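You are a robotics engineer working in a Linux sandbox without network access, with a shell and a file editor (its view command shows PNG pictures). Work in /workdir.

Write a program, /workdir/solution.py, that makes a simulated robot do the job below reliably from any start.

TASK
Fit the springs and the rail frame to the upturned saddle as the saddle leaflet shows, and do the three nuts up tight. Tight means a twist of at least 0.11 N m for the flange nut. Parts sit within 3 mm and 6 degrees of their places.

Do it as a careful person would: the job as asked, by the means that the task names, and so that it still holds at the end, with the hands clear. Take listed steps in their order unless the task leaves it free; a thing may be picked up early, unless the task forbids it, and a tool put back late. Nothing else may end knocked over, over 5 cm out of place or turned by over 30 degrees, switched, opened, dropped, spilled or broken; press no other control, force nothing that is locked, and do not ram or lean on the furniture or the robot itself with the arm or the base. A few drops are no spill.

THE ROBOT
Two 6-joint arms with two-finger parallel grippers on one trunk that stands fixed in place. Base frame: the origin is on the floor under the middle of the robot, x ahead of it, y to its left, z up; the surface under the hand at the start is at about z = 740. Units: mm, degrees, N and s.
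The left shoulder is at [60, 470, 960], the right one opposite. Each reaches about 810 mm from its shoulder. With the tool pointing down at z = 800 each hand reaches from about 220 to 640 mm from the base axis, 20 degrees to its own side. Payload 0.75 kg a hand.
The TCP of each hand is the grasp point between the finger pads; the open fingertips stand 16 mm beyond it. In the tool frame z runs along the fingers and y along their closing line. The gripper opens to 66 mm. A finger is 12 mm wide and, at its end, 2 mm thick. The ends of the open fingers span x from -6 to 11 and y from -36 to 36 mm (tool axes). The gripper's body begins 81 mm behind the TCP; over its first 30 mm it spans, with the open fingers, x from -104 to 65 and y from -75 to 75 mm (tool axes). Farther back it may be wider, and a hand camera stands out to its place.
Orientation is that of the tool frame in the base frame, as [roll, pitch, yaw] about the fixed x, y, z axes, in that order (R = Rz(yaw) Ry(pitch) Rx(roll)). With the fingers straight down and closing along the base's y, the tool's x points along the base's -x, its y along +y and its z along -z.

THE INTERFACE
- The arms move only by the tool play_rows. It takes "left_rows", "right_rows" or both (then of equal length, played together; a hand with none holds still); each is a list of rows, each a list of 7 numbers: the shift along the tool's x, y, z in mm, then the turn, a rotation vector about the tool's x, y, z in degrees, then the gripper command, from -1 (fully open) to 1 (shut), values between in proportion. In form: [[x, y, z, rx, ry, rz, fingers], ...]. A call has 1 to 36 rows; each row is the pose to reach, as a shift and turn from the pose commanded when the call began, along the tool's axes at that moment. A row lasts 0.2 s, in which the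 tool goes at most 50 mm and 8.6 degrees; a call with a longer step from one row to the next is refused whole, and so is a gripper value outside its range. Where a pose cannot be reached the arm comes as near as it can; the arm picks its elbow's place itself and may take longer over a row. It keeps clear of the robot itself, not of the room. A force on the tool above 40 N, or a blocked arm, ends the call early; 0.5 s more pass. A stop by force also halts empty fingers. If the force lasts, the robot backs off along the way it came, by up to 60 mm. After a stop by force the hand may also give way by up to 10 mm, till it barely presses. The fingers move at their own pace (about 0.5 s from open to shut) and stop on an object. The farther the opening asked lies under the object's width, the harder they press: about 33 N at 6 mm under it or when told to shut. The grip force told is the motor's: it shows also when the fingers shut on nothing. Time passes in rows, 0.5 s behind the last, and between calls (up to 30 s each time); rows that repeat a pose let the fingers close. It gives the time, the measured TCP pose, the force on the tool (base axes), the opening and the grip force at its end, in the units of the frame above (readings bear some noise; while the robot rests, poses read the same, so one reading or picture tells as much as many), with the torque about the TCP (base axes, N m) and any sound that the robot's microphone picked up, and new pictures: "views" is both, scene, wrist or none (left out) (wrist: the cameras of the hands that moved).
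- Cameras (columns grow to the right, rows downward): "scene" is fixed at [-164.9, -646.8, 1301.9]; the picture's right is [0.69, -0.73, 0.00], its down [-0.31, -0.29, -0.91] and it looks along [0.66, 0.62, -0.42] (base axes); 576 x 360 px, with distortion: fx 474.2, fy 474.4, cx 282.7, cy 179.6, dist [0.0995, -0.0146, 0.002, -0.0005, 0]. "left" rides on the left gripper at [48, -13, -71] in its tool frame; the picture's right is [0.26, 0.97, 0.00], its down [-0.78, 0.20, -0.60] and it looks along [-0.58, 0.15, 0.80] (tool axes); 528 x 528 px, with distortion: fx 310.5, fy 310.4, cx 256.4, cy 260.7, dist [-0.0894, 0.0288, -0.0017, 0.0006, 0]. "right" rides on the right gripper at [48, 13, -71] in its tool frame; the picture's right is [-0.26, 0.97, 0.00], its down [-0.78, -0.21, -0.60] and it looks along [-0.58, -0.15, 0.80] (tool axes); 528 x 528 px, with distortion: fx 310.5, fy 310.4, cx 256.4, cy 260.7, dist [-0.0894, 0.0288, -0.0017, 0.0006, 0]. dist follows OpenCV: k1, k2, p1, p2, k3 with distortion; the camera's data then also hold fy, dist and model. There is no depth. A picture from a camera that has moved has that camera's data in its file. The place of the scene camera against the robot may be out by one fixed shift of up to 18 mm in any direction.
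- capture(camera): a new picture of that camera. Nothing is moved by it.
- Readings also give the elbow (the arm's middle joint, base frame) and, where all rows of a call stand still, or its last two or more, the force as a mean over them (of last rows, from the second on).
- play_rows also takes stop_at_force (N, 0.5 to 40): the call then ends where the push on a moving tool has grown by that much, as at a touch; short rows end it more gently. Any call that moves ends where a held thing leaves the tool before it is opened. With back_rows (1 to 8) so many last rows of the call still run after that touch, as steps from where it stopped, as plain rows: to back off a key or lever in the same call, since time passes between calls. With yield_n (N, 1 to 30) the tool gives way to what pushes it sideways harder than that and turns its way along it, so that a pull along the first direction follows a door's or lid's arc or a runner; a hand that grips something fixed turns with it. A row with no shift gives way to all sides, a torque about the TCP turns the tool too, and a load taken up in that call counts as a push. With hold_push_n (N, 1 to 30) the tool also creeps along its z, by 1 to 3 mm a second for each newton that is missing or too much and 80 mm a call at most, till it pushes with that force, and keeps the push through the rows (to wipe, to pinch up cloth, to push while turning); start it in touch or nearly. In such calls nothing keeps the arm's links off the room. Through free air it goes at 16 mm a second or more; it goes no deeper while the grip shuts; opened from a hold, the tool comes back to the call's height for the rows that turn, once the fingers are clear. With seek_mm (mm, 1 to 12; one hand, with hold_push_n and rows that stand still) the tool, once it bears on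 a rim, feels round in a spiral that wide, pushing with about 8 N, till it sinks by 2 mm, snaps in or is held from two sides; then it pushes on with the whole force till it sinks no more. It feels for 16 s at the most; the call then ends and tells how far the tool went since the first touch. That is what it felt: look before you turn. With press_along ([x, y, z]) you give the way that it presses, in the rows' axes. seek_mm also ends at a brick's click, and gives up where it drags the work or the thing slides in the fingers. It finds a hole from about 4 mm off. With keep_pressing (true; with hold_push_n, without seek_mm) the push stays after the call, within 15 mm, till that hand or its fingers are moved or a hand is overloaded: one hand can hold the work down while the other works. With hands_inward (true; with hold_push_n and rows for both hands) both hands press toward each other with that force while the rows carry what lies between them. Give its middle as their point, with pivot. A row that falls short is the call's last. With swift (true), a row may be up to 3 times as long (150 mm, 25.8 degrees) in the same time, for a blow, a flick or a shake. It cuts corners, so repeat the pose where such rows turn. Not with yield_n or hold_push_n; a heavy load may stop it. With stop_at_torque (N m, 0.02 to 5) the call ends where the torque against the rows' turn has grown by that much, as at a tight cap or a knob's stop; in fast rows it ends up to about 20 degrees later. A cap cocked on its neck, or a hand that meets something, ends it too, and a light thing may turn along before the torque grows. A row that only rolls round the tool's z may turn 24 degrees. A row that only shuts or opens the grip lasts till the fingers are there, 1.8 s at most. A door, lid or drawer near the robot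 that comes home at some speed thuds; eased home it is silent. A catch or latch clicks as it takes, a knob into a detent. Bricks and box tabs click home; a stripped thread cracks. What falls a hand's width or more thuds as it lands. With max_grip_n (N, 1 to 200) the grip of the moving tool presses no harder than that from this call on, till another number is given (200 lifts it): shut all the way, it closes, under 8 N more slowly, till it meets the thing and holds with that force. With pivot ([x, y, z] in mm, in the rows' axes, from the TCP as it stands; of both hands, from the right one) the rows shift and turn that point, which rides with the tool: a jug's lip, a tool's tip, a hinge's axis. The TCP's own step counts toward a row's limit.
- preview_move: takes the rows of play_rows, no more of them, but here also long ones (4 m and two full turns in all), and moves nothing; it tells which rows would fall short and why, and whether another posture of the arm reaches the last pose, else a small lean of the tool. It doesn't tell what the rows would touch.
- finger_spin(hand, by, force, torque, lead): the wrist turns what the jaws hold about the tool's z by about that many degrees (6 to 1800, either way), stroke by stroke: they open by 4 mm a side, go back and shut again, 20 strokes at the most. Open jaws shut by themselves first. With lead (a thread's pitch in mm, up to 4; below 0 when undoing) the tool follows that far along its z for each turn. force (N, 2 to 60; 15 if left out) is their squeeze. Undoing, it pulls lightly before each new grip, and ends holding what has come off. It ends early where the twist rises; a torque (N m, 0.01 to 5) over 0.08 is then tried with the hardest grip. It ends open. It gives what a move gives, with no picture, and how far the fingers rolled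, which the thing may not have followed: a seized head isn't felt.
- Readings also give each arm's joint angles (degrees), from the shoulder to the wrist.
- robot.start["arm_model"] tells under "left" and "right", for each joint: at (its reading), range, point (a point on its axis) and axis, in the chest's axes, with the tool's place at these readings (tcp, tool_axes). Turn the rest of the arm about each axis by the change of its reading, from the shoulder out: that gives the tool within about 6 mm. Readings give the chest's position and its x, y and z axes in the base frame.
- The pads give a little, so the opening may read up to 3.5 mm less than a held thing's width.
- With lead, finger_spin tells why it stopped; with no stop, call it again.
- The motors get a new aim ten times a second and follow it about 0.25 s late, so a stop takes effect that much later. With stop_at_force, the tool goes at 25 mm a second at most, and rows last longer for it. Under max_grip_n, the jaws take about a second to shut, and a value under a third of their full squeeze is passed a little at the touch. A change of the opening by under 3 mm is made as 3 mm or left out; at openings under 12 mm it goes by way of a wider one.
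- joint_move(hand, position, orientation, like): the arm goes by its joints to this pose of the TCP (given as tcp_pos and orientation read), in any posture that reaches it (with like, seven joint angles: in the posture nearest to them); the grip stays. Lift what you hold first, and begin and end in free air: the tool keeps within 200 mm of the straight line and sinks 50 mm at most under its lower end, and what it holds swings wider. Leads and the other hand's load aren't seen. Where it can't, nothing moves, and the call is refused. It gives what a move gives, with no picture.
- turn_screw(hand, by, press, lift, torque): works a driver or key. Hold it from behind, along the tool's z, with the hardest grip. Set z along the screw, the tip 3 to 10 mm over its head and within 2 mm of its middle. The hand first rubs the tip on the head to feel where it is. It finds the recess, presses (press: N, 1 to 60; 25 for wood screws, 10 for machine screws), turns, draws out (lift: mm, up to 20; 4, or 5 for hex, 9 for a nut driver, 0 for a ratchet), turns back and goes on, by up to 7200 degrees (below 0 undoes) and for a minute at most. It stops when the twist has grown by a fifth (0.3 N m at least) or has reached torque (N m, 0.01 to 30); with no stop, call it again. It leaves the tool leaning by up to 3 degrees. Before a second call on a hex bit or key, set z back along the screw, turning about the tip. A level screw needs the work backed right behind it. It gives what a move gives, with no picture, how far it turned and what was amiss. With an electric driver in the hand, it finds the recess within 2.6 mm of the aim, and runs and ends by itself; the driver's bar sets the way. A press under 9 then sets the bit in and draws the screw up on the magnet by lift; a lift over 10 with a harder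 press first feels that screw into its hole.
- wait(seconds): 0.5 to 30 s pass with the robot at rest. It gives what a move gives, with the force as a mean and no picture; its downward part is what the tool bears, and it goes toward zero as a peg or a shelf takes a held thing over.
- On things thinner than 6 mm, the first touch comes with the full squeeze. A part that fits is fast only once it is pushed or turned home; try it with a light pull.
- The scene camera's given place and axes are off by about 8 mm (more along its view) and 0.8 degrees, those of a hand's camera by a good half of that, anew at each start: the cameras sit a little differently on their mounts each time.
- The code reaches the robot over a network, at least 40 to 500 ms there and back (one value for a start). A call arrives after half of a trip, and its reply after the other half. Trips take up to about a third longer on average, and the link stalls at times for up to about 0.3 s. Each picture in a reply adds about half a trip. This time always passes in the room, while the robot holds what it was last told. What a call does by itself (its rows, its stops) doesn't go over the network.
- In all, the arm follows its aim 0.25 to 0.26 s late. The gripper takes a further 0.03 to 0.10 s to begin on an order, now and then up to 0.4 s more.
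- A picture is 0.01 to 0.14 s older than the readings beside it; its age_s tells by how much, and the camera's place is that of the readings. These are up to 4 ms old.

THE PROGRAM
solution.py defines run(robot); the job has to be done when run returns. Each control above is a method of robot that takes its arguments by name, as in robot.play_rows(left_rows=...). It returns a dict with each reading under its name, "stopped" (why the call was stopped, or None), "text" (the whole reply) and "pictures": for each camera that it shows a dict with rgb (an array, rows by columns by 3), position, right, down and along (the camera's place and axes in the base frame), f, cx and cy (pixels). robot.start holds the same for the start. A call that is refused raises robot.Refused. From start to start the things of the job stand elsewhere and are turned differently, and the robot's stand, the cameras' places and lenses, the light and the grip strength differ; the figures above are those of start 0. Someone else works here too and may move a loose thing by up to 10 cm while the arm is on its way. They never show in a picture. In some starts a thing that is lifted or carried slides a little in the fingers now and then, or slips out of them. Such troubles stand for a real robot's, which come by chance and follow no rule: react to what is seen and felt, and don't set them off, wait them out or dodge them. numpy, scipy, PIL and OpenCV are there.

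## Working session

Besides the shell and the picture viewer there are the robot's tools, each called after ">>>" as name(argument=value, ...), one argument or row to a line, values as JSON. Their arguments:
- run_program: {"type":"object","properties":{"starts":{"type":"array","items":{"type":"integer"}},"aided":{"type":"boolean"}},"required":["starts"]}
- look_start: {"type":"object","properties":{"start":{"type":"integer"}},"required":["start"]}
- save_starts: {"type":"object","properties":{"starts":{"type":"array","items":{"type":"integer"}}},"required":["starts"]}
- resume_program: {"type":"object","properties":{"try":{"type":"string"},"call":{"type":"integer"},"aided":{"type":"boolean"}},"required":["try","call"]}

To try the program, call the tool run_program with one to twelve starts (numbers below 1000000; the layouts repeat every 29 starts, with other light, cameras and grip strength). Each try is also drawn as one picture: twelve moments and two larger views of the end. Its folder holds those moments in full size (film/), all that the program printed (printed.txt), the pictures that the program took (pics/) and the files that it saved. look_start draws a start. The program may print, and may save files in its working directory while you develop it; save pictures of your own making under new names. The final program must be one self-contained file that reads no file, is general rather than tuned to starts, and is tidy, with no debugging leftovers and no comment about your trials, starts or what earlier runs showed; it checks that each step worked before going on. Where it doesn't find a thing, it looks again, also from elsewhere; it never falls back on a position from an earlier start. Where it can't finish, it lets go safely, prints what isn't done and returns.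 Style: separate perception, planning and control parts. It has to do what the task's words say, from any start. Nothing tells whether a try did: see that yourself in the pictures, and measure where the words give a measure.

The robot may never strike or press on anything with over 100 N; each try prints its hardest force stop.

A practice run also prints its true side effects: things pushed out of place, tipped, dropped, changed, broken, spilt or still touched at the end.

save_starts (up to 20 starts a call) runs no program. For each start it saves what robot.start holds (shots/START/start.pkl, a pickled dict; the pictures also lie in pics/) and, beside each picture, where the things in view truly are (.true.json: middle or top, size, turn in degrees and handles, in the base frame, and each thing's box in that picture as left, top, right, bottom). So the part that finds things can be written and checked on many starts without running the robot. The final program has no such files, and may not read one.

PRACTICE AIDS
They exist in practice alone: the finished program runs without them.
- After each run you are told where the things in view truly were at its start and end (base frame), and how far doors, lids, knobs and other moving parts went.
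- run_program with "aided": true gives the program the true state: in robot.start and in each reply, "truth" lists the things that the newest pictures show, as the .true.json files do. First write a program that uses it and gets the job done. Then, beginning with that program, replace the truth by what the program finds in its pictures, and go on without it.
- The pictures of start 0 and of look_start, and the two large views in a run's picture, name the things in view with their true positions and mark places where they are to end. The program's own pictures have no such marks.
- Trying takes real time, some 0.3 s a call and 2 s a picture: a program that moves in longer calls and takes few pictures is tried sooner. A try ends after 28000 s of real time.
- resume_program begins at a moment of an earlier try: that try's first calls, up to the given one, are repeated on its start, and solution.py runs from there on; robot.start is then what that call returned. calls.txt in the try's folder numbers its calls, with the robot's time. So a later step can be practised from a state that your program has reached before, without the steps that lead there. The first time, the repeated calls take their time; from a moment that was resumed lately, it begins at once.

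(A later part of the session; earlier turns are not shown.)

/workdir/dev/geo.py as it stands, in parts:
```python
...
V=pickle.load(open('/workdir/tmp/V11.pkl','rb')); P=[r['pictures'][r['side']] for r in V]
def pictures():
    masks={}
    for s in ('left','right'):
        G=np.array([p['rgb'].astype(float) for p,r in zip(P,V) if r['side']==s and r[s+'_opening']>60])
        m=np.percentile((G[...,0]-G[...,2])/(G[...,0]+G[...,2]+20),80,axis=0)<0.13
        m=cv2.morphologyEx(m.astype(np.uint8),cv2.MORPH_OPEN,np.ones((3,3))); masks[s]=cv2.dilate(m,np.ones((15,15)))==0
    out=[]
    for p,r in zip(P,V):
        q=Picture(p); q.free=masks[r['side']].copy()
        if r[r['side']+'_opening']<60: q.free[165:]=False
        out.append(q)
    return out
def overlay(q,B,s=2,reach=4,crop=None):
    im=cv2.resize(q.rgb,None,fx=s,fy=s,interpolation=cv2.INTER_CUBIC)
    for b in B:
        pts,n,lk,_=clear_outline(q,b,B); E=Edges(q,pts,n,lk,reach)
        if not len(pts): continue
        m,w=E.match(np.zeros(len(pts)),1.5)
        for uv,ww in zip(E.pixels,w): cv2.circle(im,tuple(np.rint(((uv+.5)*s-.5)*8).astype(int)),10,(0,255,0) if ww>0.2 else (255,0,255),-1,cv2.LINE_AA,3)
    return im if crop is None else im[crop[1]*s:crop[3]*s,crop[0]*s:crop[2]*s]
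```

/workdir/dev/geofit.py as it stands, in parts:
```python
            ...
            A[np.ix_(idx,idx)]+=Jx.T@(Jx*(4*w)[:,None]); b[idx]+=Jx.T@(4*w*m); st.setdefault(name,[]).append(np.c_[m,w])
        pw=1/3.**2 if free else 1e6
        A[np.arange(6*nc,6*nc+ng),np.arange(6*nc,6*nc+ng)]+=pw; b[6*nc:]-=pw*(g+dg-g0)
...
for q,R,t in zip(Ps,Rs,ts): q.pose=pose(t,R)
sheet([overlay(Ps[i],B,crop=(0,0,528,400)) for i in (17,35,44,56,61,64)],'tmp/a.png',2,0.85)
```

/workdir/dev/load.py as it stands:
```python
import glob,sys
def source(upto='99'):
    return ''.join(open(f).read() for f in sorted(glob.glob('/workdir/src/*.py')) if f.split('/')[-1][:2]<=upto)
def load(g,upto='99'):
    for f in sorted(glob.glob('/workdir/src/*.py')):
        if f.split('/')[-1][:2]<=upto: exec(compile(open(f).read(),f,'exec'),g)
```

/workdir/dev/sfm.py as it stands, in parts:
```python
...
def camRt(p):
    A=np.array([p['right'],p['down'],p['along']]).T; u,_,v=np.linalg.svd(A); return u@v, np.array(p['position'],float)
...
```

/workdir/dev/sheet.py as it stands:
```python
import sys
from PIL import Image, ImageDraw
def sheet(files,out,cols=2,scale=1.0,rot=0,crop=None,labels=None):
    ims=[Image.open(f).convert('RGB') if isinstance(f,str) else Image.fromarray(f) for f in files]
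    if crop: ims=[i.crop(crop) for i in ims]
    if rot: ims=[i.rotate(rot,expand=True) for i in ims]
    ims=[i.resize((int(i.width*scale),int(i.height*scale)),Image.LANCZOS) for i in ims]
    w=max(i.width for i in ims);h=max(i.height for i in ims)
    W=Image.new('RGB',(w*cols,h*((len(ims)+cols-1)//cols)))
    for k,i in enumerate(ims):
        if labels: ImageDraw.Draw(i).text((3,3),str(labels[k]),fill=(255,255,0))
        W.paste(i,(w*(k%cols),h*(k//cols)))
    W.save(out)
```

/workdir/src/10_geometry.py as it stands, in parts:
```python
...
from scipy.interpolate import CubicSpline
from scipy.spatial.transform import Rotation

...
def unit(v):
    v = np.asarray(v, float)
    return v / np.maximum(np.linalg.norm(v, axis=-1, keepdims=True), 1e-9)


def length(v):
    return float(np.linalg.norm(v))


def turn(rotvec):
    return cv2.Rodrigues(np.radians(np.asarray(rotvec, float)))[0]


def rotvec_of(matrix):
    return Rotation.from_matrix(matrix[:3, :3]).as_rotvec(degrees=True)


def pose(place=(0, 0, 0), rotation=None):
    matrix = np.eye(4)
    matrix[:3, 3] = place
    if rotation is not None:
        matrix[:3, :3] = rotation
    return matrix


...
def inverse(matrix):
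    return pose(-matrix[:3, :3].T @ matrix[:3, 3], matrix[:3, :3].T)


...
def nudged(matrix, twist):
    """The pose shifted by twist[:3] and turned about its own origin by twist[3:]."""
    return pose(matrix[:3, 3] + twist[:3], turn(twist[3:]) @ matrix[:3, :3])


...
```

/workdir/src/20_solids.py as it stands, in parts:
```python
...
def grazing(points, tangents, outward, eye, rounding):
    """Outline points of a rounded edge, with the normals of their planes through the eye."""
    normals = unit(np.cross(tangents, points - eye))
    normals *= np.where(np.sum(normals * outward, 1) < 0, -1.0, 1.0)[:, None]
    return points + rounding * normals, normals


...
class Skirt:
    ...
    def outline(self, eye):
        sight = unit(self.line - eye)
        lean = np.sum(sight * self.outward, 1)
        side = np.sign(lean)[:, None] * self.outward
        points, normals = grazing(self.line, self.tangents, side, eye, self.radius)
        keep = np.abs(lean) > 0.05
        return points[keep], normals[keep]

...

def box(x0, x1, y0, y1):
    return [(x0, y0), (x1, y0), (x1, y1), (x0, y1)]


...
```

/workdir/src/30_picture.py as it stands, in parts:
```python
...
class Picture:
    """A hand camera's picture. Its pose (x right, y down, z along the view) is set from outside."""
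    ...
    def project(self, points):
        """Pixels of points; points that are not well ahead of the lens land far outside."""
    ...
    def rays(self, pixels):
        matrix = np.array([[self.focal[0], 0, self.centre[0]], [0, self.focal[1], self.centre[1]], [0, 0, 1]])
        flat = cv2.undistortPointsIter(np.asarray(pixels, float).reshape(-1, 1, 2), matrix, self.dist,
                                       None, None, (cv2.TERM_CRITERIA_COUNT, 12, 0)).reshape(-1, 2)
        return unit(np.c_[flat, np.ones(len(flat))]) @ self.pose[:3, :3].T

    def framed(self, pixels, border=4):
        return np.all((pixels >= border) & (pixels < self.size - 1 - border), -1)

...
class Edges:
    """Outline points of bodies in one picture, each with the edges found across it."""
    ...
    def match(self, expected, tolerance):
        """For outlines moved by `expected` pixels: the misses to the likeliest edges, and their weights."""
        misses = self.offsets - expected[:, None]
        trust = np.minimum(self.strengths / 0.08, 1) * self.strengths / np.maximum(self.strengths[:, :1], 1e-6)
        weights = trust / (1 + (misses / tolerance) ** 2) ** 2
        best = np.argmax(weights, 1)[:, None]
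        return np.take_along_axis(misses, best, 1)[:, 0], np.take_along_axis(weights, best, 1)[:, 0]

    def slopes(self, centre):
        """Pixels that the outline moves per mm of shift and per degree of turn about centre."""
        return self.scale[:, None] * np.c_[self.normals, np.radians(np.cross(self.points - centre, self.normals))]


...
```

View /workdir/tmp/a.png

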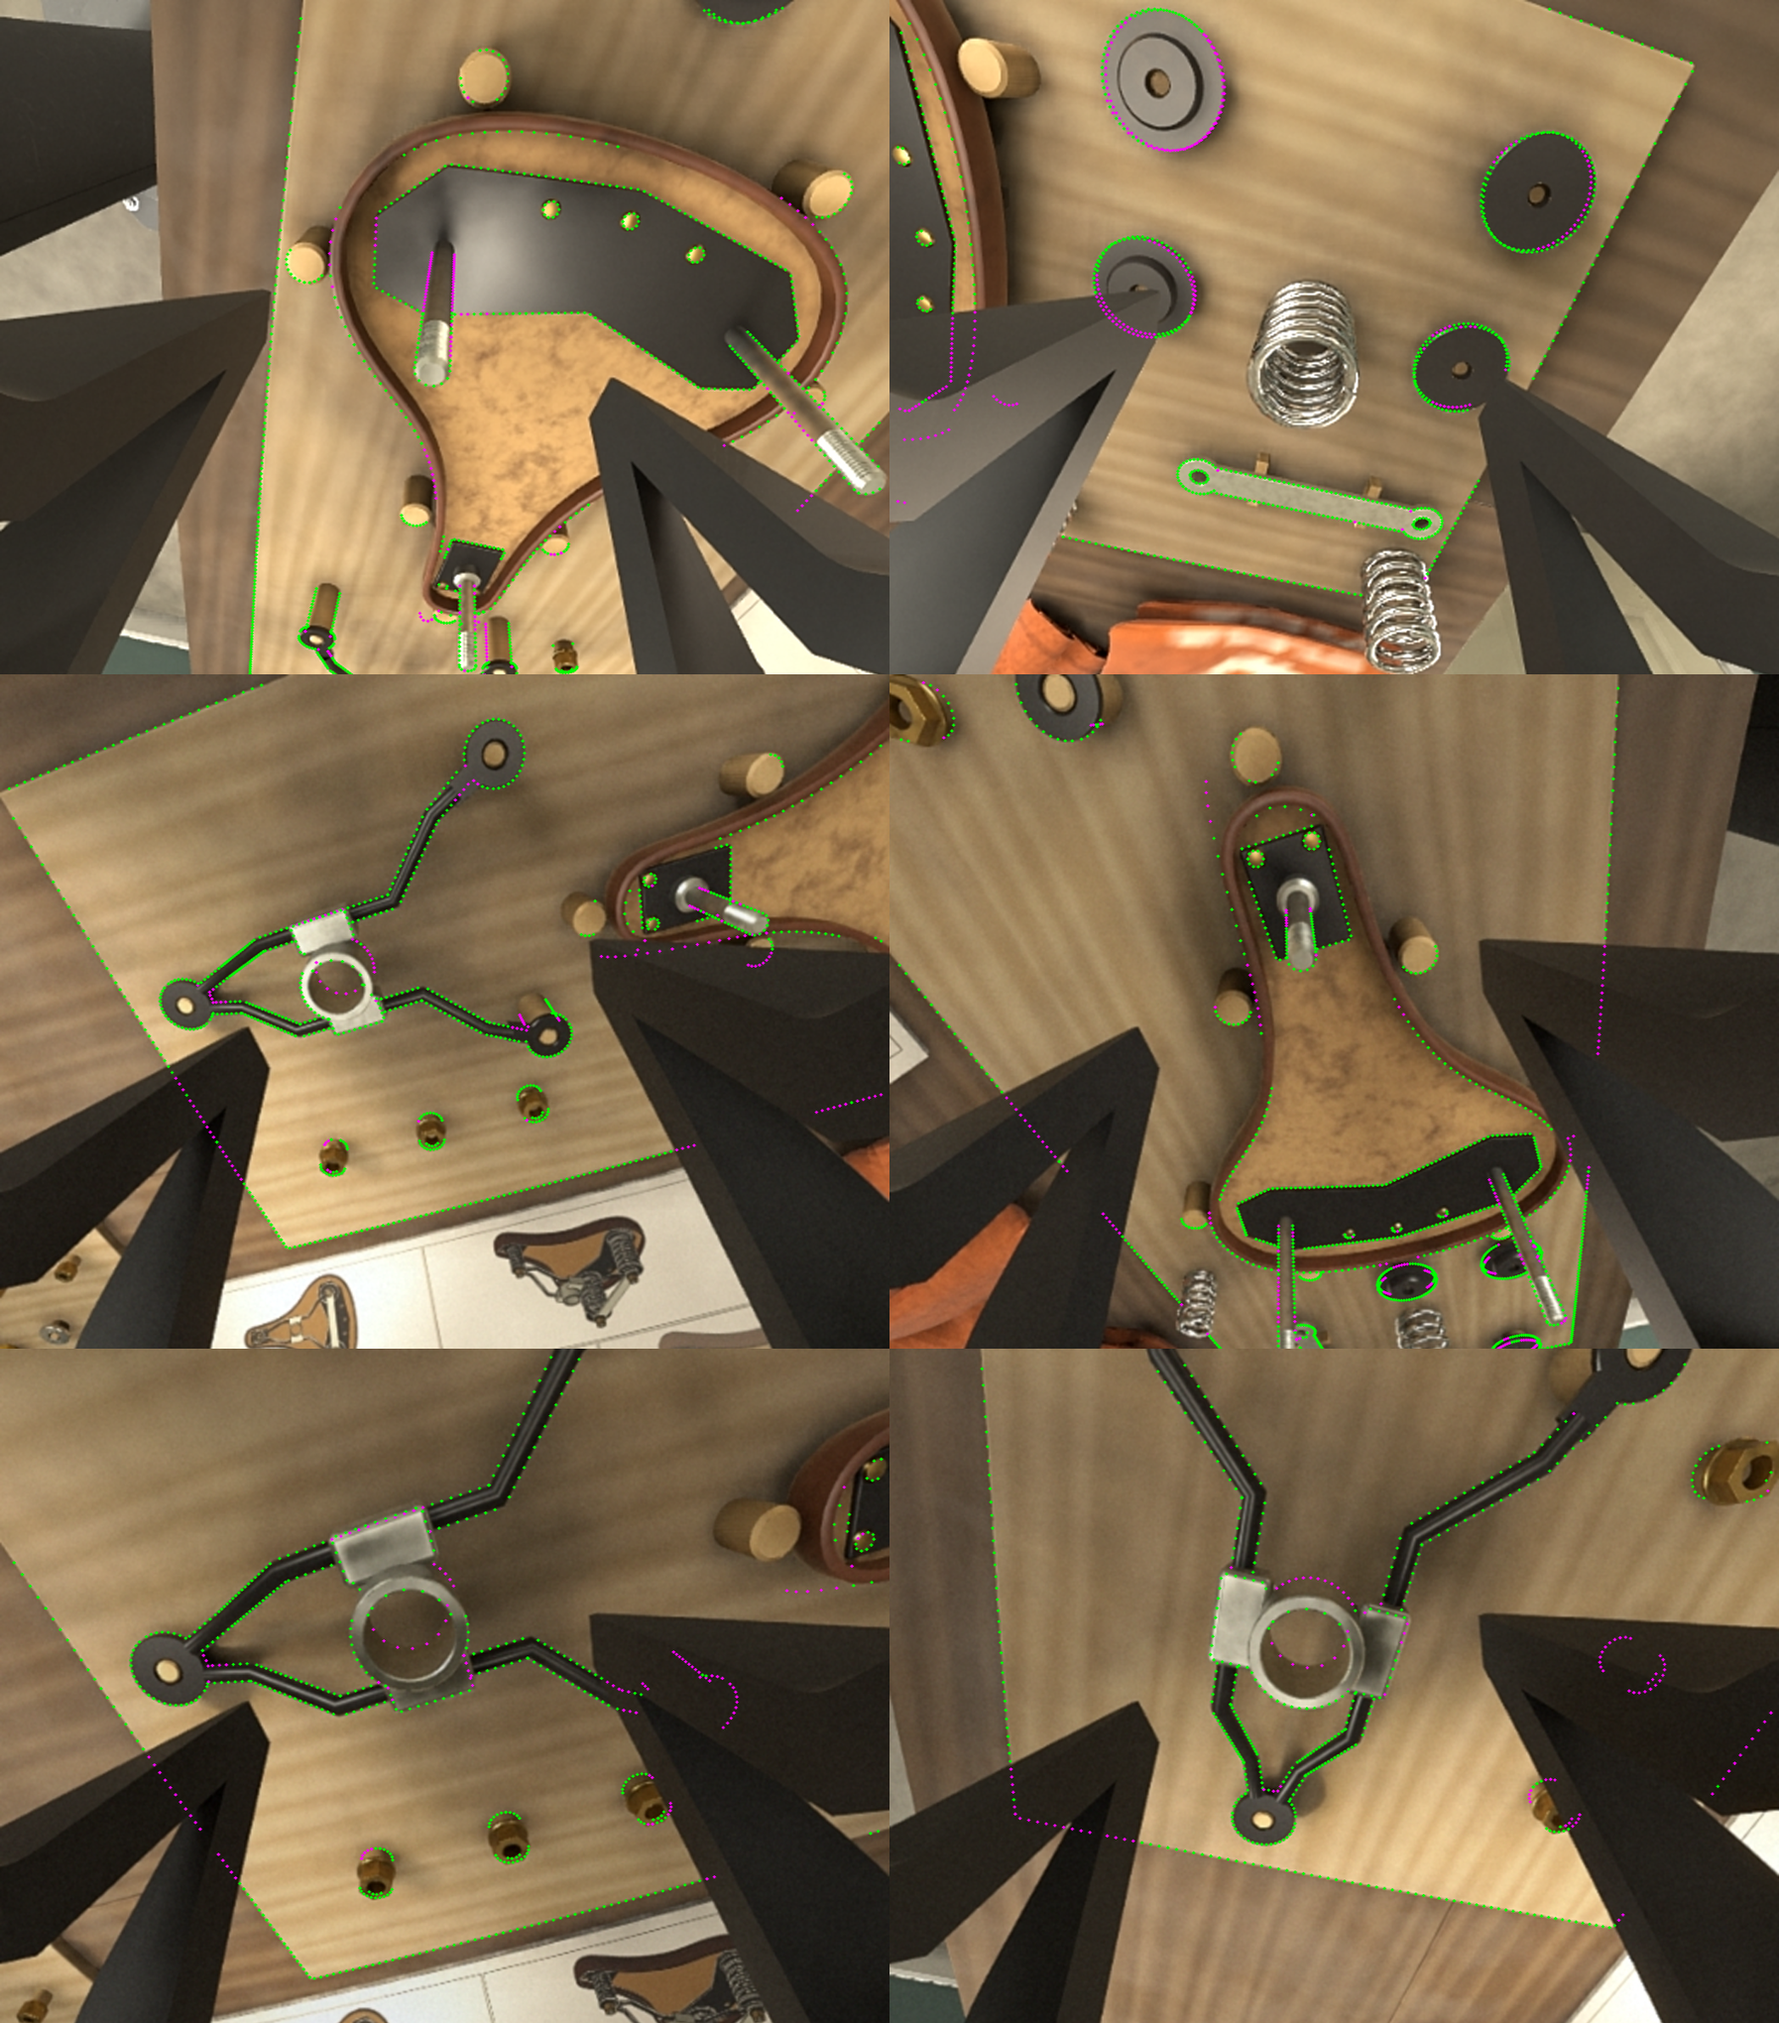

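```bash
cd /workdir; python3 - <<'E'
import sys; sys.path.insert(0,'dev')
from geo import *
def g(i): return (255*np.clip(P[i]['rgb']/200.,0,1)**0.6).astype(np.uint8)
sheet([g(i) for i in (0,2,3,4)],'tmp/a.png',2,1.7)
for i in (0,1,2,3,4,39,40,41,42,43): print(i,V[i][V[i]['side']+'_opening'],end='; ')
for i in (0,39):
    r=V[i]; s=r['side']; T=pose(r[s+'_tcp_pos'],Rotation.from_euler('xyz',r[s+'_orientation'],degrees=True).as_matrix())
    R,t=sfm.camRt(P[i]); print(s); print(np.round(inverse(T)@pose(t,R),3).tolist(), P[i]['f'],P[i]['cx'],P[i]['cy'],P[i]['dist'])
for s in ('left','right'):
    M=[]
    for k in range(40):
        r=pickle.load(open(f'shots/{k}/start.pkl','rb')); T=pose(r[s+'_tcp_pos'],Rotation.from_euler('xyz',r[s+'_orientation'],degrees=True).as_matrix())
        p=r['pictures'][s]; R,t=sfm.camRt(p); m=inverse(T)@pose(t,R); M.append(np.r_[m[:3,3],rotvec_of(m),p['f'],p['cx'],p['cy'],p['dist'][0]*100,p['rgb'].shape[0]])
    M=np.array(M); print(s,M.mean(0),M.std(0),M.min(0),M.max(0),sep='\n')
E
```

```text
0 66.0; 1 50.0; 2 32.8; 3 16.8; 4 0.0; 39 66.0; 40 50.0; 41 32.8; 42 16.8; 43 0.0; left
[[0.256, -0.776, -0.577, 47.526], [0.967, 0.205, 0.152, -13.433], [0.0, -0.597, 0.802, -71.582], [0.0, 0.0, 0.0, 1.0]] 310.5 256.4 260.7 [-0.09  0.03 -0.    0.    0.  ]
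right
[[-0.257, -0.775, -0.578, 48.546], [0.967, -0.206, -0.154, 11.46], [0.0, -0.598, 0.801, -70.296], [0.0, 0.0, 0.0, 1.0]] 310.5 256.4 260.7 [-0.09  0.03 -0.    0.    0.  ]
left
[ 48.15 -12.75 -71.51 -31.16 -23.98  72.43 310.5  256.4  260.7   -8.94 528.  ]
[0.45 0.49 0.26 0.06 0.06 0.06 0.   0.   0.   0.   0.  ]
[ 47.04 -13.58 -71.87 -31.3  -24.09  72.29 310.5  256.4  260.7   -8.94 528.  ]
[ 48.95 -11.91 -70.42 -31.05 -23.79  72.54 310.5  256.4  260.7   -8.94 528.  ]
right
[ 48.26  12.83 -70.48 -25.68 -33.36 100.79 310.5  256.4  260.7   -8.94 528.  ]
[0.77 0.75 0.16 0.06 0.06 0.06 0.   0.   0.   0.   0.  ]
[ 46.84  11.46 -70.84 -25.79 -33.53 100.67 310.5  256.4  260.7   -8.94 528.  ]
[ 49.47  13.89 -70.14 -25.51 -33.24 100.91 310.5  256.4  260.7   -8.94 528.  ]
```

View /workdir/tmp/a.png

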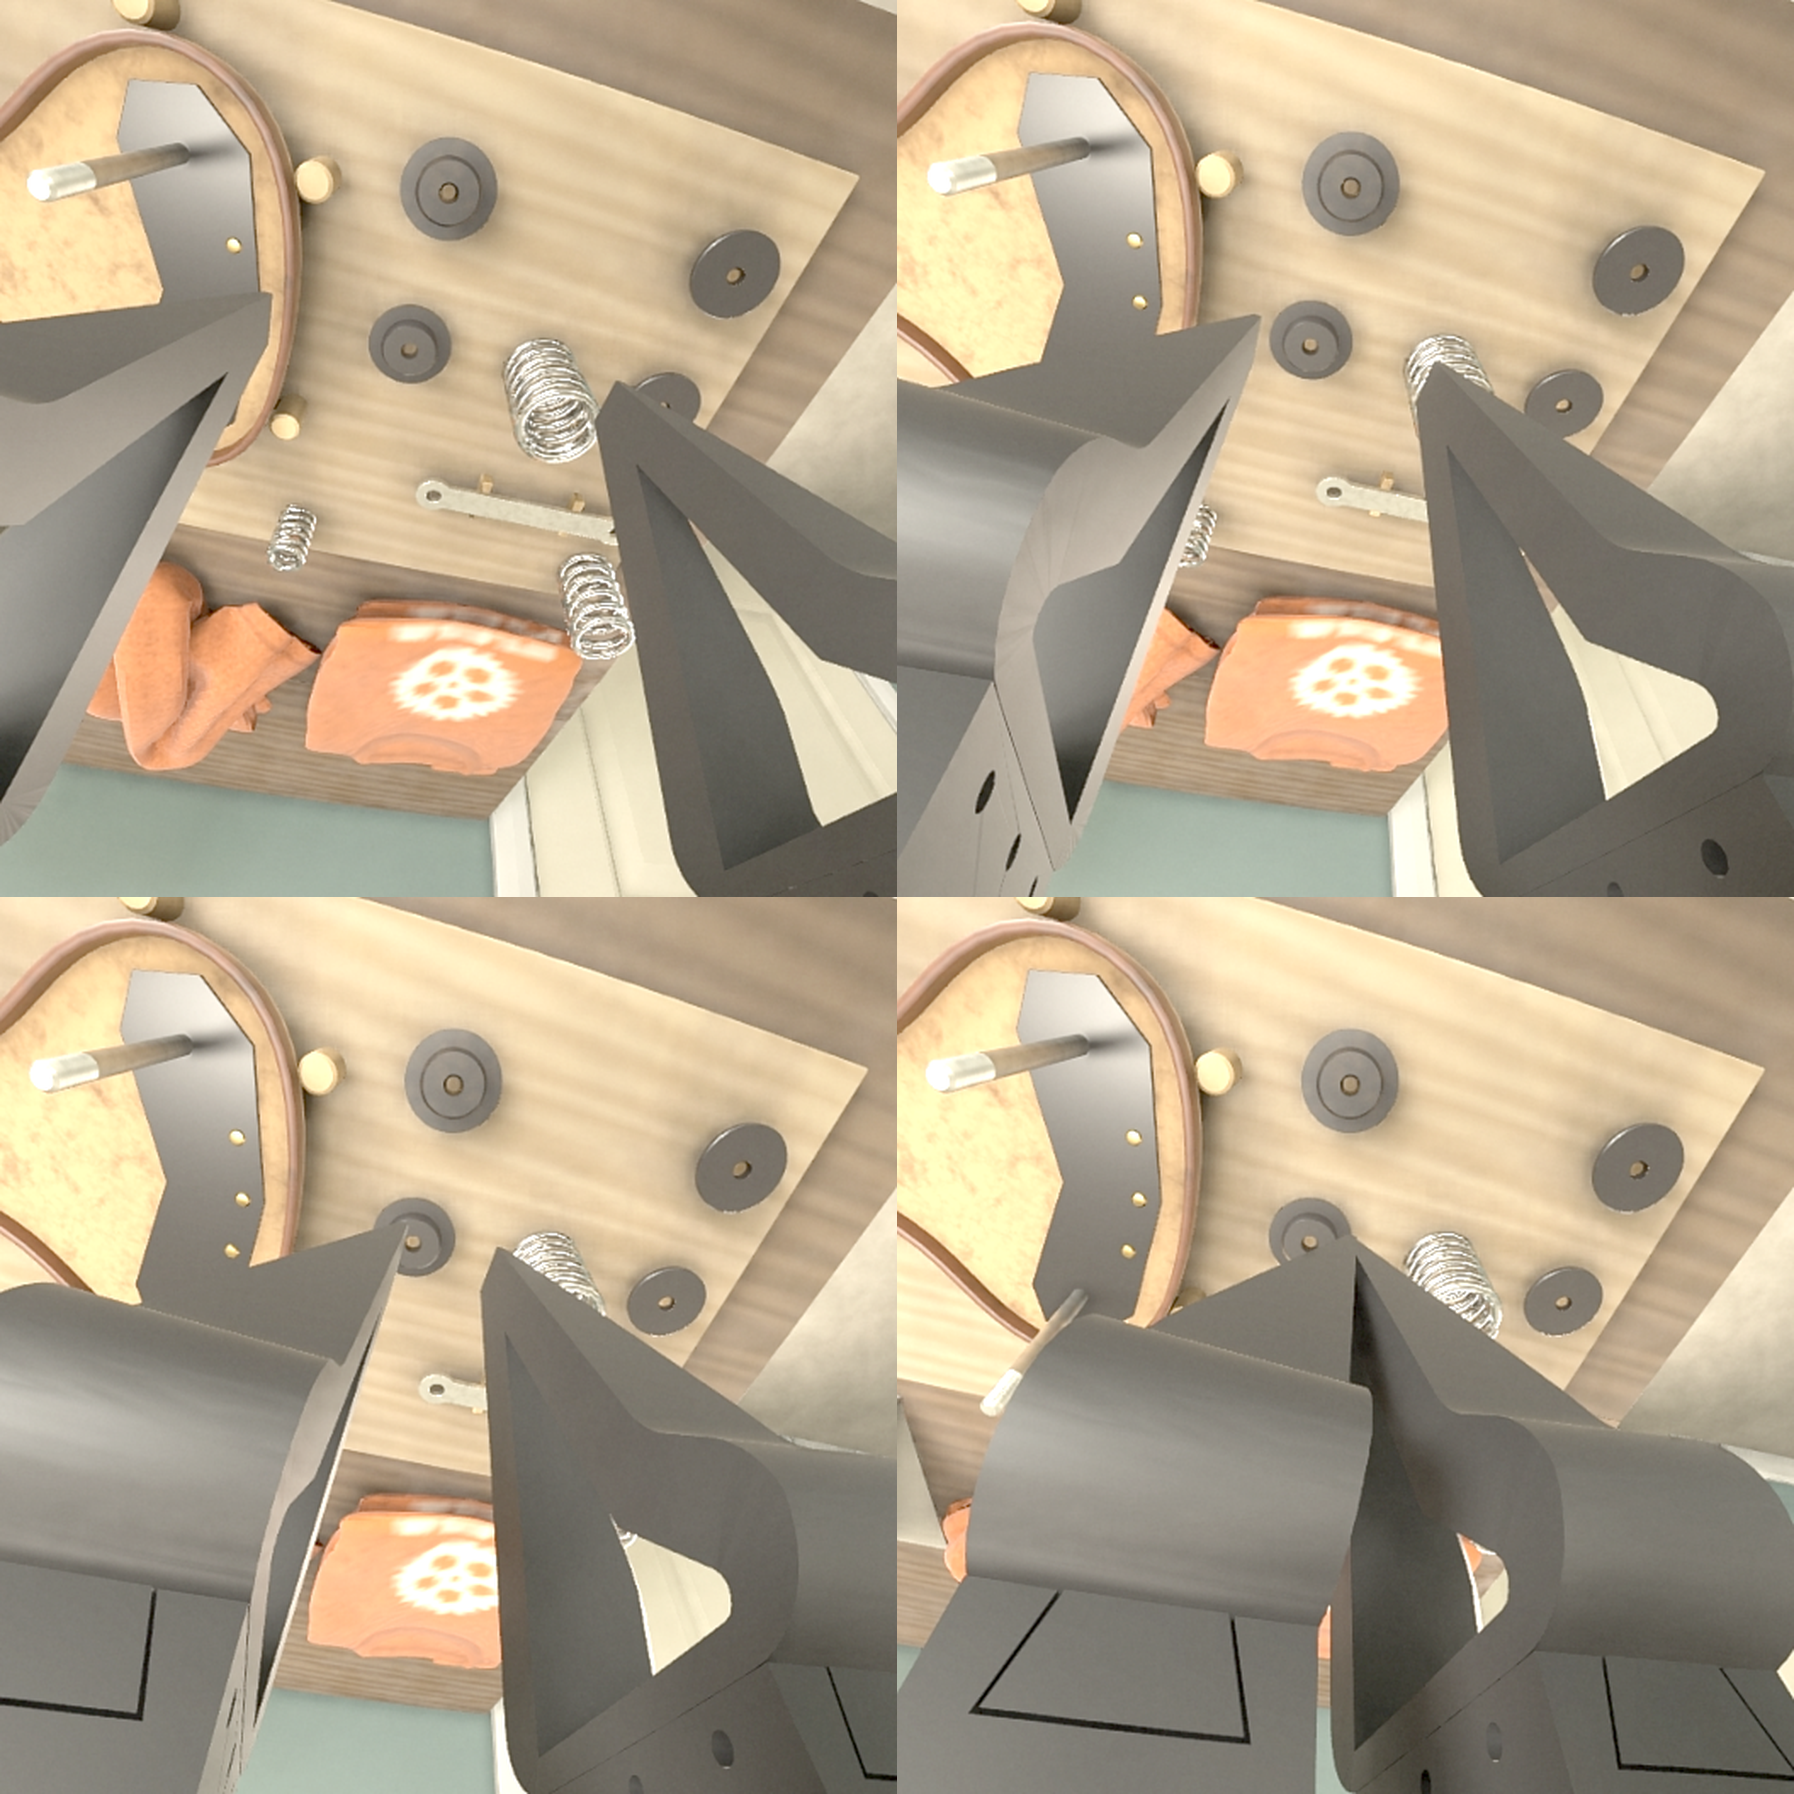

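```bash
cd /workdir; python3 - <<'E'
import sys; sys.path.insert(0,'dev')
from geo import *
M=pose((48.2,-12.8,-71),turn((-31.16,-23.98,72.43)))
q=Picture(P[0]); q.pose=M
off={0:(0,0),2:(897,0),3:(0,897),4:(897,897)}; op={0:66,2:32.8,3:16.8,4:0}
def T(name,*obs):
    A=np.zeros((3,3));b=np.zeros(3);L=[]
    for sgn,i,u,v in obs:
        d=q.rays([[(u-off[i][0]+.5)/1.7-.5,(v-off[i][1]+.5)/1.7-.5]])[0]*(1,sgn,1); o=q.eye*(1,sgn,1)-(0,op[i]/2,0)
        Mx=np.eye(3)-np.outer(d,d); A+=Mx;b+=Mx@o; L.append((Mx,o))
    X=np.linalg.solve(A,b); print(name,X,np.array([length(m@(X-o)) for m,o in L]))
T('A',(-1,0,271,293),(1,0,617,381),(-1,2,1260,316),(1,2,1435,361),(1,3,497,1247))
T('B',(-1,0,268,343),(1,0,596,424),(1,2,1418,402),(1,3,481,1289))
T('innerbase',(1,0,674,855),(1,2,1459,850),(1,3,511,1755),(1,4,1333,1760))
T('innerknee',(1,0,860,572),(1,2,1618,548),(1,3,640,1431),(1,4,1448,1411),(-1,0,45,402),(-1,2,1148,446))
T('outerknee',(1,2,1745,557),(1,3,793,1441),(1,4,1617,1425))
T('window',(1,0,637,465),(1,2,1448,443),(1,3,505,1331),(-1,0,225,372),(-1,2,1227,398))
T('knuck outer',(-1,4,1085,1315),(-1,3,40,1283))
T('knuck inner',(-1,2,1105,437),(-1,3,330,1360),(-1,4,1365,1388))
T('knuck base in',(-1,2,993,683),(-1,3,248,1602),(-1,4,1318,1620))
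T('winbase',(1,0,723,868),(1,2,1499,862),(1,3,538,1755),(1,4,1355,1749))
ims=[]
for k in range(0,24):
    r=pickle.load(open(f'shots/{k}/start.pkl','rb')); im=r['pictures']['left' if k<12 else 'right']['rgb']
    a,b=(im[150:230,120:200],im[200:280,320:400]) if k<12 else (im[210:290,120:200],im[160:240,320:400])
    ims.append(np.hstack([a,b]))
sheet(ims,'tmp/a.png',4,2.5)
E
```

```text
A [10.17 -0.71 13.57] [0.95 0.39 0.16 0.55 0.71]
B [ 1.54 -1.15 12.28] [1.02 0.78 0.6  0.78]
innerbase [-25.49   7.12 -51.45] [1.01 0.84 0.87 1.46]
innerknee [ 21.22   3.82 -39.59] [0.15 0.49 0.47 0.37 1.11 0.46]
outerknee [ 19.44  23.92 -35.37] [0.28 0.3  0.22]
window [ 3.7   1.27 -2.78] [0.38 0.52 0.61 0.73 0.29]
knuck outer [ 28.56  22.34 -46.28] [0.02 0.02]
knuck inner [ 26.88   5.2  -45.67] [0.19 0.33 0.16]
knuck base in [ 20.76   6.56 -58.21] [0.26 0.37 0.27]
winbase [-16.58   7.16 -53.99] [0.27 0.23 0.41 0.39]
```

View /workdir/tmp/a.png

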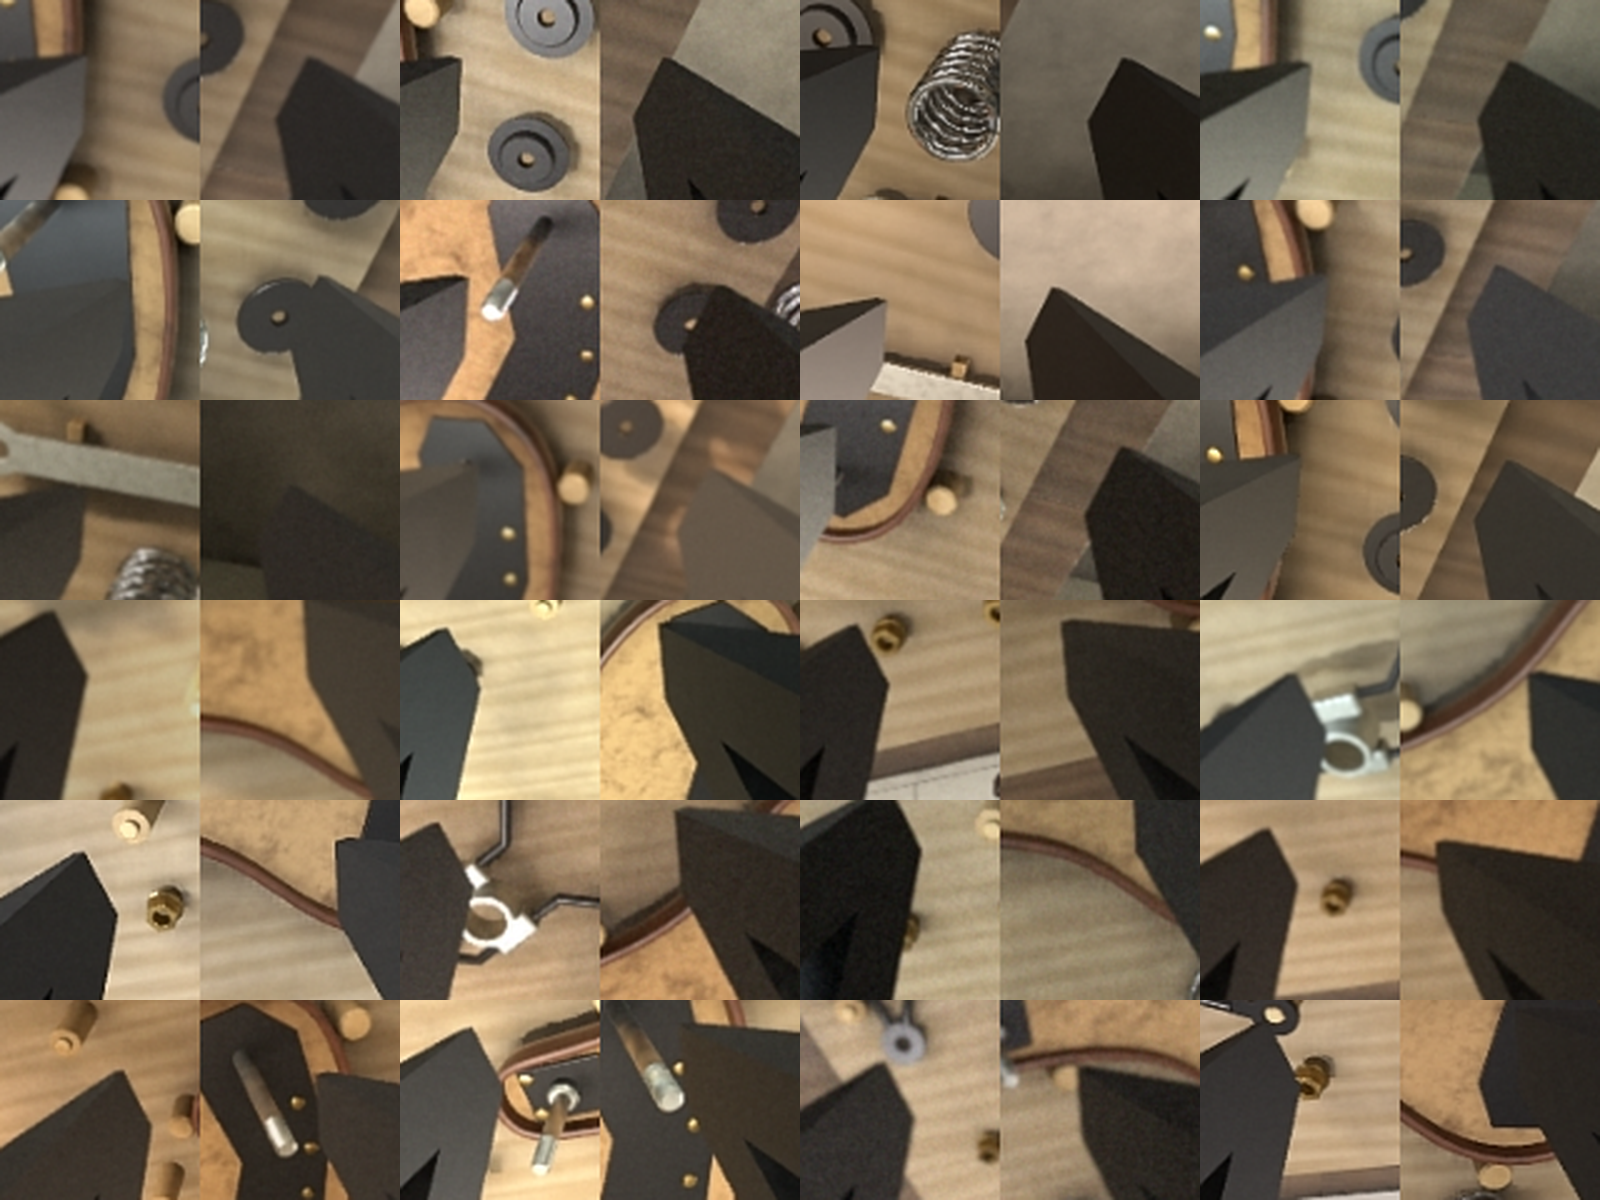

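```bash
cd /workdir; cat > dev/fingerfit.py <<'E'
import sys; sys.path.insert(0,'/workdir/dev')
from geo import *
MN={'left':pose((48.2,-12.8,-71),turn((-31.16,-23.98,72.43))),'right':pose((48.2,12.8,-71),turn((-25.68,-33.36,100.79)))}
F0=np.array([[10.2,-0.7,13.5],[1.5,-1,12.5],[-22,6,-43],[10.2,1.3,13.5],[19.4,23.9,-35.4]])  # A,B,base,A',outer knee
def ridges(F,op,eye):
    Pn=[];Nn=[]
    for sg in (1,-1):
        f=(F+(0,op/2,0))*(1,sg,1); mid=f.mean(0)
        for a,b,n,lo,hi in ((0,1,10,.1,.9),(1,2,40,.02,.9),(3,4,40,.03,.7)):
            if a==1 and (eye[1]-f[1,1])*sg>-6: lo=hi=0.3
            p=f[a]+np.linspace(lo,hi,n)[:,None]*(f[b]-f[a]); p,nn=grazing(p,np.tile(unit(f[b]-f[a]),(n,1)),p-mid,eye,0); Pn.append(p);Nn.append(nn*(lo!=hi))
    return np.concatenate(Pn),np.concatenate(Nn)
groups=[]
for s in MN:
    for k in range(40):
        if k==11: continue
        r=pickle.load(open(f'shots/{k}/start.pkl','rb')); groups.append([s,[(Picture(r['pictures'][s]),66.)],k])
    groups.append([s,[(Picture(p),66. if r[s+'_opening']>60 else r[s+'_opening']) for p,r in zip(P,V) if r['side']==s and r[s+'_opening']>10][:14],11])
F=F0.copy(); TW=np.zeros((len(groups),6)); pri=np.array([3,3,3,.3,.3,.3])**-2.
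rng=np.random.default_rng(0)
for rnd,(reach,tol) in enumerate([(24,2),(8,2),(4,1),(24,1.5),(4,1),(3,.7),(3,.7)]):
    D=[]
    for gi,(s,pics,k) in enumerate(groups):
        if reach>20: TW[gi]=0
        L=[]
        for q,op in pics:
            q.pose=nudged(MN[s],TW[gi]); p,n=ridges(F,op,q.eye); ok=q.framed(q.project(p))&(np.abs(n).sum(1)>0)
            E=Edges(q,p[ok],n[ok],np.full(ok.sum(),PLAIN if 0 else DARK),reach)
            Jg=np.stack([((ridges(F+1e-3*np.eye(15)[j].reshape(5,3),op,q.eye)[0]-p)*n).sum(1)[ok]/1e-3*E.scale for j in range(15)],1)
            L.append((E,-E.slopes(q.eye),Jg))
        d=np.zeros(6)
        if reach>20:
            H=np.c_[rng.normal(0,3,(1500,3)),np.zeros((1500,3))]
            d=H[np.argmax([sum(E.match(S@h,3)[1].sum() for E,S,_ in L[:2]) for h in H])]
        D.append([L,d])
    dg=np.zeros(15)
    for it in range(8):
        n=6*len(groups)+15; A=np.zeros((n,n)); b=np.zeros(n); q=[]
        for gi,(L,d) in enumerate(D):
            idx=np.r_[6*gi+np.arange(6),n-15+np.arange(15)]
            for E,S,Jg in L:
                m,w=E.match(S@d+Jg@dg,tol); Jx=np.c_[S,Jg]; A[np.ix_(idx,idx)]+=Jx.T@(Jx*w[:,None]); b[idx]+=Jx.T@(w*m)
            q.append(((w>.2).mean(),np.std(m[w>.2])))
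            A[idx[:6],idx[:6]]+=pri; b[idx[:6]]-=pri*(TW[gi]+d)
        pw=1e4 if rnd<1 else 0.1
        A[idx[6:],idx[6:]]+=pw; b[idx[6:]]-=pw*((F-F0).ravel()+dg)
        x=np.linalg.solve(A,b); dg+=x[-15:]
        for gi in range(len(D)): D[gi][1]=D[gi][1]+x[6*gi:6*gi+6]
    F+=dg.reshape(5,3); TW+=np.array([d for _,d in D]); q=np.array(q)
    print(rnd,np.median(q,0),(q[:,0]<.4).sum())
print(F)
for s in MN:
    m=np.array([g[0]==s for g in groups])&(q[:,0]>.5); print(s,TW[m].mean(0),TW[m].std(0),np.abs(TW[m]).max(0))
print([(g[0],TW[i]) for i,g in enumerate(groups) if g[2] in (0,11)])
E
time python3 dev/fingerfit.py
```

```text
0 [0.86 0.32] 2
1 [0.89 0.27] 2
2 [0.88 0.19] 2
3 [0.83 0.24] 4
4 [0.86 0.18] 3
5 [0.86 0.16] 3
6 [0.86 0.16] 3
[[ 10.15   0.24  15.74]
 [ -0.8    0.12  15.58]
 [-21.91   5.97 -43.04]
 [  9.28   3.13  14.08]
 [ 19.44  23.9  -35.39]]
left [ 0.63  0.78  0.04 -0.09  0.02  0.05] [2.96 2.24 3.31 0.15 0.19 0.31] [7.09 6.44 7.66 0.4  0.46 1.03]
right [-0.42  0.21 -0.54 -0.02 -0.03  0.07] [2.66 2.39 3.34 0.21 0.21 0.23] [5.78 4.85 7.46 0.53 0.49 0.85]
[('left', array([ 0.4 , -1.21, -2.54, -0.16,  0.12, -0.07])), ('left', array([ 1.32, -1.49, -2.74, -0.06, -0.19, -0.43])), ('right', array([ 5.78,  1.92, -4.91, -0.33,  0.25,  0.04])), ('right', array([-3.09,  1.71, -5.23,  0.32,  0.03,  0.  ]))]
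real	0m13.268s
user	0m12.520s
sys	0m0.759s
```

```bash
cd /workdir; python3 - <<'E'
s=open('src/20_solids.py').read()
s=s.replace('''def box(x0, x1, y0, y1):''','''class Hull:
    """The convex hull of some points; it only hides and obstructs."""

    def __init__(self, points):
        self.planes = np.unique(np.round(ConvexHull(points).equations, 6), axis=0)

    def hides(self, eye, rays, margin):
        height, rate = self.planes[:, :3] @ eye + self.planes[:, 3] - margin, rays @ self.planes[:, :3].T
        depth = -height / np.where(np.abs(rate) < 1e-9, 1e-9, rate)
        return np.where(rate < 0, depth, 0).max(1) < np.where(rate >= 0, depth, np.inf).min(1)

    def distance(self, points):
        return (points @ self.planes[:, :3].T + self.planes[:, 3]).max(-1)


def box(x0, x1, y0, y1):''')
s=s.replace("keep = np.abs(lean) > 0.05","keep = (lean > 0.2) | (lean < -0.08)")
open('src/20_solids.py','w').write(s)
s=open('src/10_geometry.py').read()
s=s.replace("from scipy.spatial.transform","from scipy.spatial import ConvexHull\nfrom scipy.spatial.transform")
open('src/10_geometry.py','w').write(s)
s=open('dev/geo.py').read()
a=s.index('def pictures():'); b=s.index('def overlay')
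s=s[:a]+'''MN={'left':pose((48.2,-12.8,-71),turn((-31.16,-23.98,72.43))),'right':pose((48.2,12.8,-71),turn((-25.68,-33.36,100.79)))}
MT={'left':nudged(MN['left'],np.array([1.32,-1.49,-2.74,-.06,-.19,-.43])),'right':nudged(MN['right'],np.array([-3.09,1.71,-5.23,.32,.03,0]))}
WEDGE=Hull([(10.2,.2,15.7),(-.8,.1,15.6),(10,3,15.7),(-.8,3,15.6),(-26,7,-53),(22,5.5,-42),(20.5,26,-40),(-24,28,-53)])
KNUCK=Hull([(x,y,z) for y in (5.5,23.5) for x,z in [(22,-40),(27.5,-44),(29.5,-49),(28,-55),(21,-59),(21,-70),(-26,-70),(-26,-53)]])
def fmask(q,M,op):
    q.pose=M; g=np.stack(np.meshgrid(np.arange(132)*4+1.5,np.arange(132)*4+1.5),-1).reshape(-1,2); r=q.rays(g); h=np.zeros(len(r),bool)
    for sg in (1,-1):
        for H in (WEDGE,KNUCK): h|=H.hides(M[:3,3]*(1,sg,1)-(0,op/2,0),r*(1,sg,1),0.5)
    return cv2.dilate(cv2.resize(h.reshape(132,132).astype(np.uint8),(528,528),interpolation=cv2.INTER_NEAREST),np.ones((9,9)))==0
def pictures():
    out=[]
    for p,r in zip(P,V):
        q=Picture(p); q.free=fmask(q,MT[r['side']],r[r['side']+'_opening']); out.append(q)
    return out
'''+s[b:]
s=s.replace("im=cv2.resize(q.rgb,None","im=cv2.resize(np.where(q.free[...,None],q.rgb,q.rgb//2+np.uint8([0,0,90])),None")
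open('dev/geo.py','w').write(s)
s=open('dev/geofit.py').read()
s=s.replace("pw=1/3.**2 if free else 1e6","pw=np.array([1e7 if (k,i) in FIX or k in FIX else 1/2.**2 for k,i in keys]) if free else 1e7")
s=s.replace("for i in (17,35,44,56,61,64)],'tmp/a.png',2,0.85","for i in (4,27,15,54,42,63)],'tmp/a.png',2,0.8")
open('dev/geofit.py','w').write(s)
E
time python3 dev/geofit.py tmp/geo1.pkl "[(6,2,0),(6,2,1),(4,1.2,1),(3,1,1),(3,.8,1)]" "
G['rim']=[-126.5, 11,-124, 18,-115, 21,-102, 22.7,-81, 25.2,-59, 31.2,-35.4, 43,-10, 57,7.3, 78.2,28.4, 91.6,48, 97.1,66.5, 93.9,88, 80,107.8, 59.6,118.7, 34.3,124.9, 127.2]
G['cup']=[21,3,14,9,.5]; G['cupz']=[7.5,3.5]; G['brace']=[60,11,5,8,9.5,4]; G['nut']=[9,2,6.5,11,8]; G['block'][4]=-2; G['tube'][3]=-4; G['eye'][2]=3
FIX=[('rim',i) for i in (1,4,6,8,10,12,14,16,18,20,22,24,25,27,29)]+['nut',('cup',2),('cup',3),('cup',4),('eye',2),('block',4),('tube',3),('brace',5),('post',1)]
"
```

```text
6 2 sift 0.26 {'saddle': (0.86, 0.68, -0.08), 'board': (0.96, 0.48, -0.09), 'cup': (0.93, 0.67, 0.06), 'brace': (0.94, 0.88, -0.33), 'nut': (0.78, 1.13, 0.04), 'frame': (0.86, 0.64, 0.01)}
6 2 sift 0.26 {'saddle': (0.86, 0.66, -0.03), 'board': (0.96, 0.46, -0.02), 'cup': (0.94, 0.55, 0.02), 'brace': (0.96, 0.73, -0.07), 'nut': (0.78, 1.13, 0.01), 'frame': (0.88, 0.58, 0.04)}
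4 1.2 sift 0.25 {'saddle': (0.81, 0.46, -0.03), 'board': (0.93, 0.33, -0.02), 'cup': (0.91, 0.38, 0.01), 'brace': (0.89, 0.57, -0.07), 'nut': (0.66, 0.67, 0.05), 'frame': (0.84, 0.44, 0.02)}
3 1 sift 0.25 {'saddle': (0.79, 0.4, -0.02), 'board': (0.92, 0.3, -0.02), 'cup': (0.91, 0.35, -0.01), 'brace': (0.88, 0.51, -0.04), 'nut': (0.63, 0.6, 0.04), 'frame': (0.82, 0.4, 0.01)}
3 0.8 sift 0.25 {'saddle': (0.77, 0.35, -0.01), 'board': (0.91, 0.26, -0.01), 'cup': (0.89, 0.31, -0.02), 'brace': (0.83, 0.46, -0.03), 'nut': (0.57, 0.52, 0.02), 'frame': (0.79, 0.35, -0.0)}
rim [-126.5, 11.0, -123.5, 18.2, -115.0, 21.0, -102.0, 22.4, -81.0, 25.2, -59.0, 31.2, -35.4, 43.1, -10.0, 57.0, 7.3, 78.4, 28.4, 92.0, 48.0, 97.2, 66.5, 94.1, 88.0, 80.0, 107.8, 59.6, 118.8, 34.3, 124.9, 127.3]
rimz [28.1, 2.5]
plate [67.9, 60.1, 49.9, 82.0, 55.8, 86.1, 82.0, 66.0, 104.0, 113.9]
platez [21.2, 23.3]
nplate [15.0, -114.1, -72.2, 21.5, 22.7]
riv [103.8, 28.0, 99.8, 2.7, 24.7, 10.0, -110.2]
stud [60.0, 76.0, 4.0, 112.2, -94.2, 81.9]
peg [108.5, 57.0, 61.8, 130.0, 38.6, -59.3, -139.8, 7.3, 24.5]
sad [0.1, -0.9]
cup [20.9, 3.5, 14.0, 9.0, 0.5]
cupz [8.8, 4.6]
brace [60.0, 10.2, 5.2, 7.2, 11.6, 4.0]
nut [9.0, 2.0, 6.5, 11.0, 8.0]
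frame [-40.0, -241.0, 35.5]
eye [11.1, 5.5, 3.0, 13.1, -26.6]
rail [3.0, 56.5, 63.6, 1.1, 46.4, 47.3, 2.8, 21.1, 23.7, 2.7, -36.4, 2.2, 9.6, -67.4, -23.8, 3.5, -87.7, -22.6]
tube [-7.1, 14.4, 11.3, -4.0, 25.1]
block [13.7, 24.2, -18.7, 4.1, -2.0, 12.4]
post [8.0, 4.0]
real	0m50.278s
user	0m53.618s
sys	0m0.493s
```

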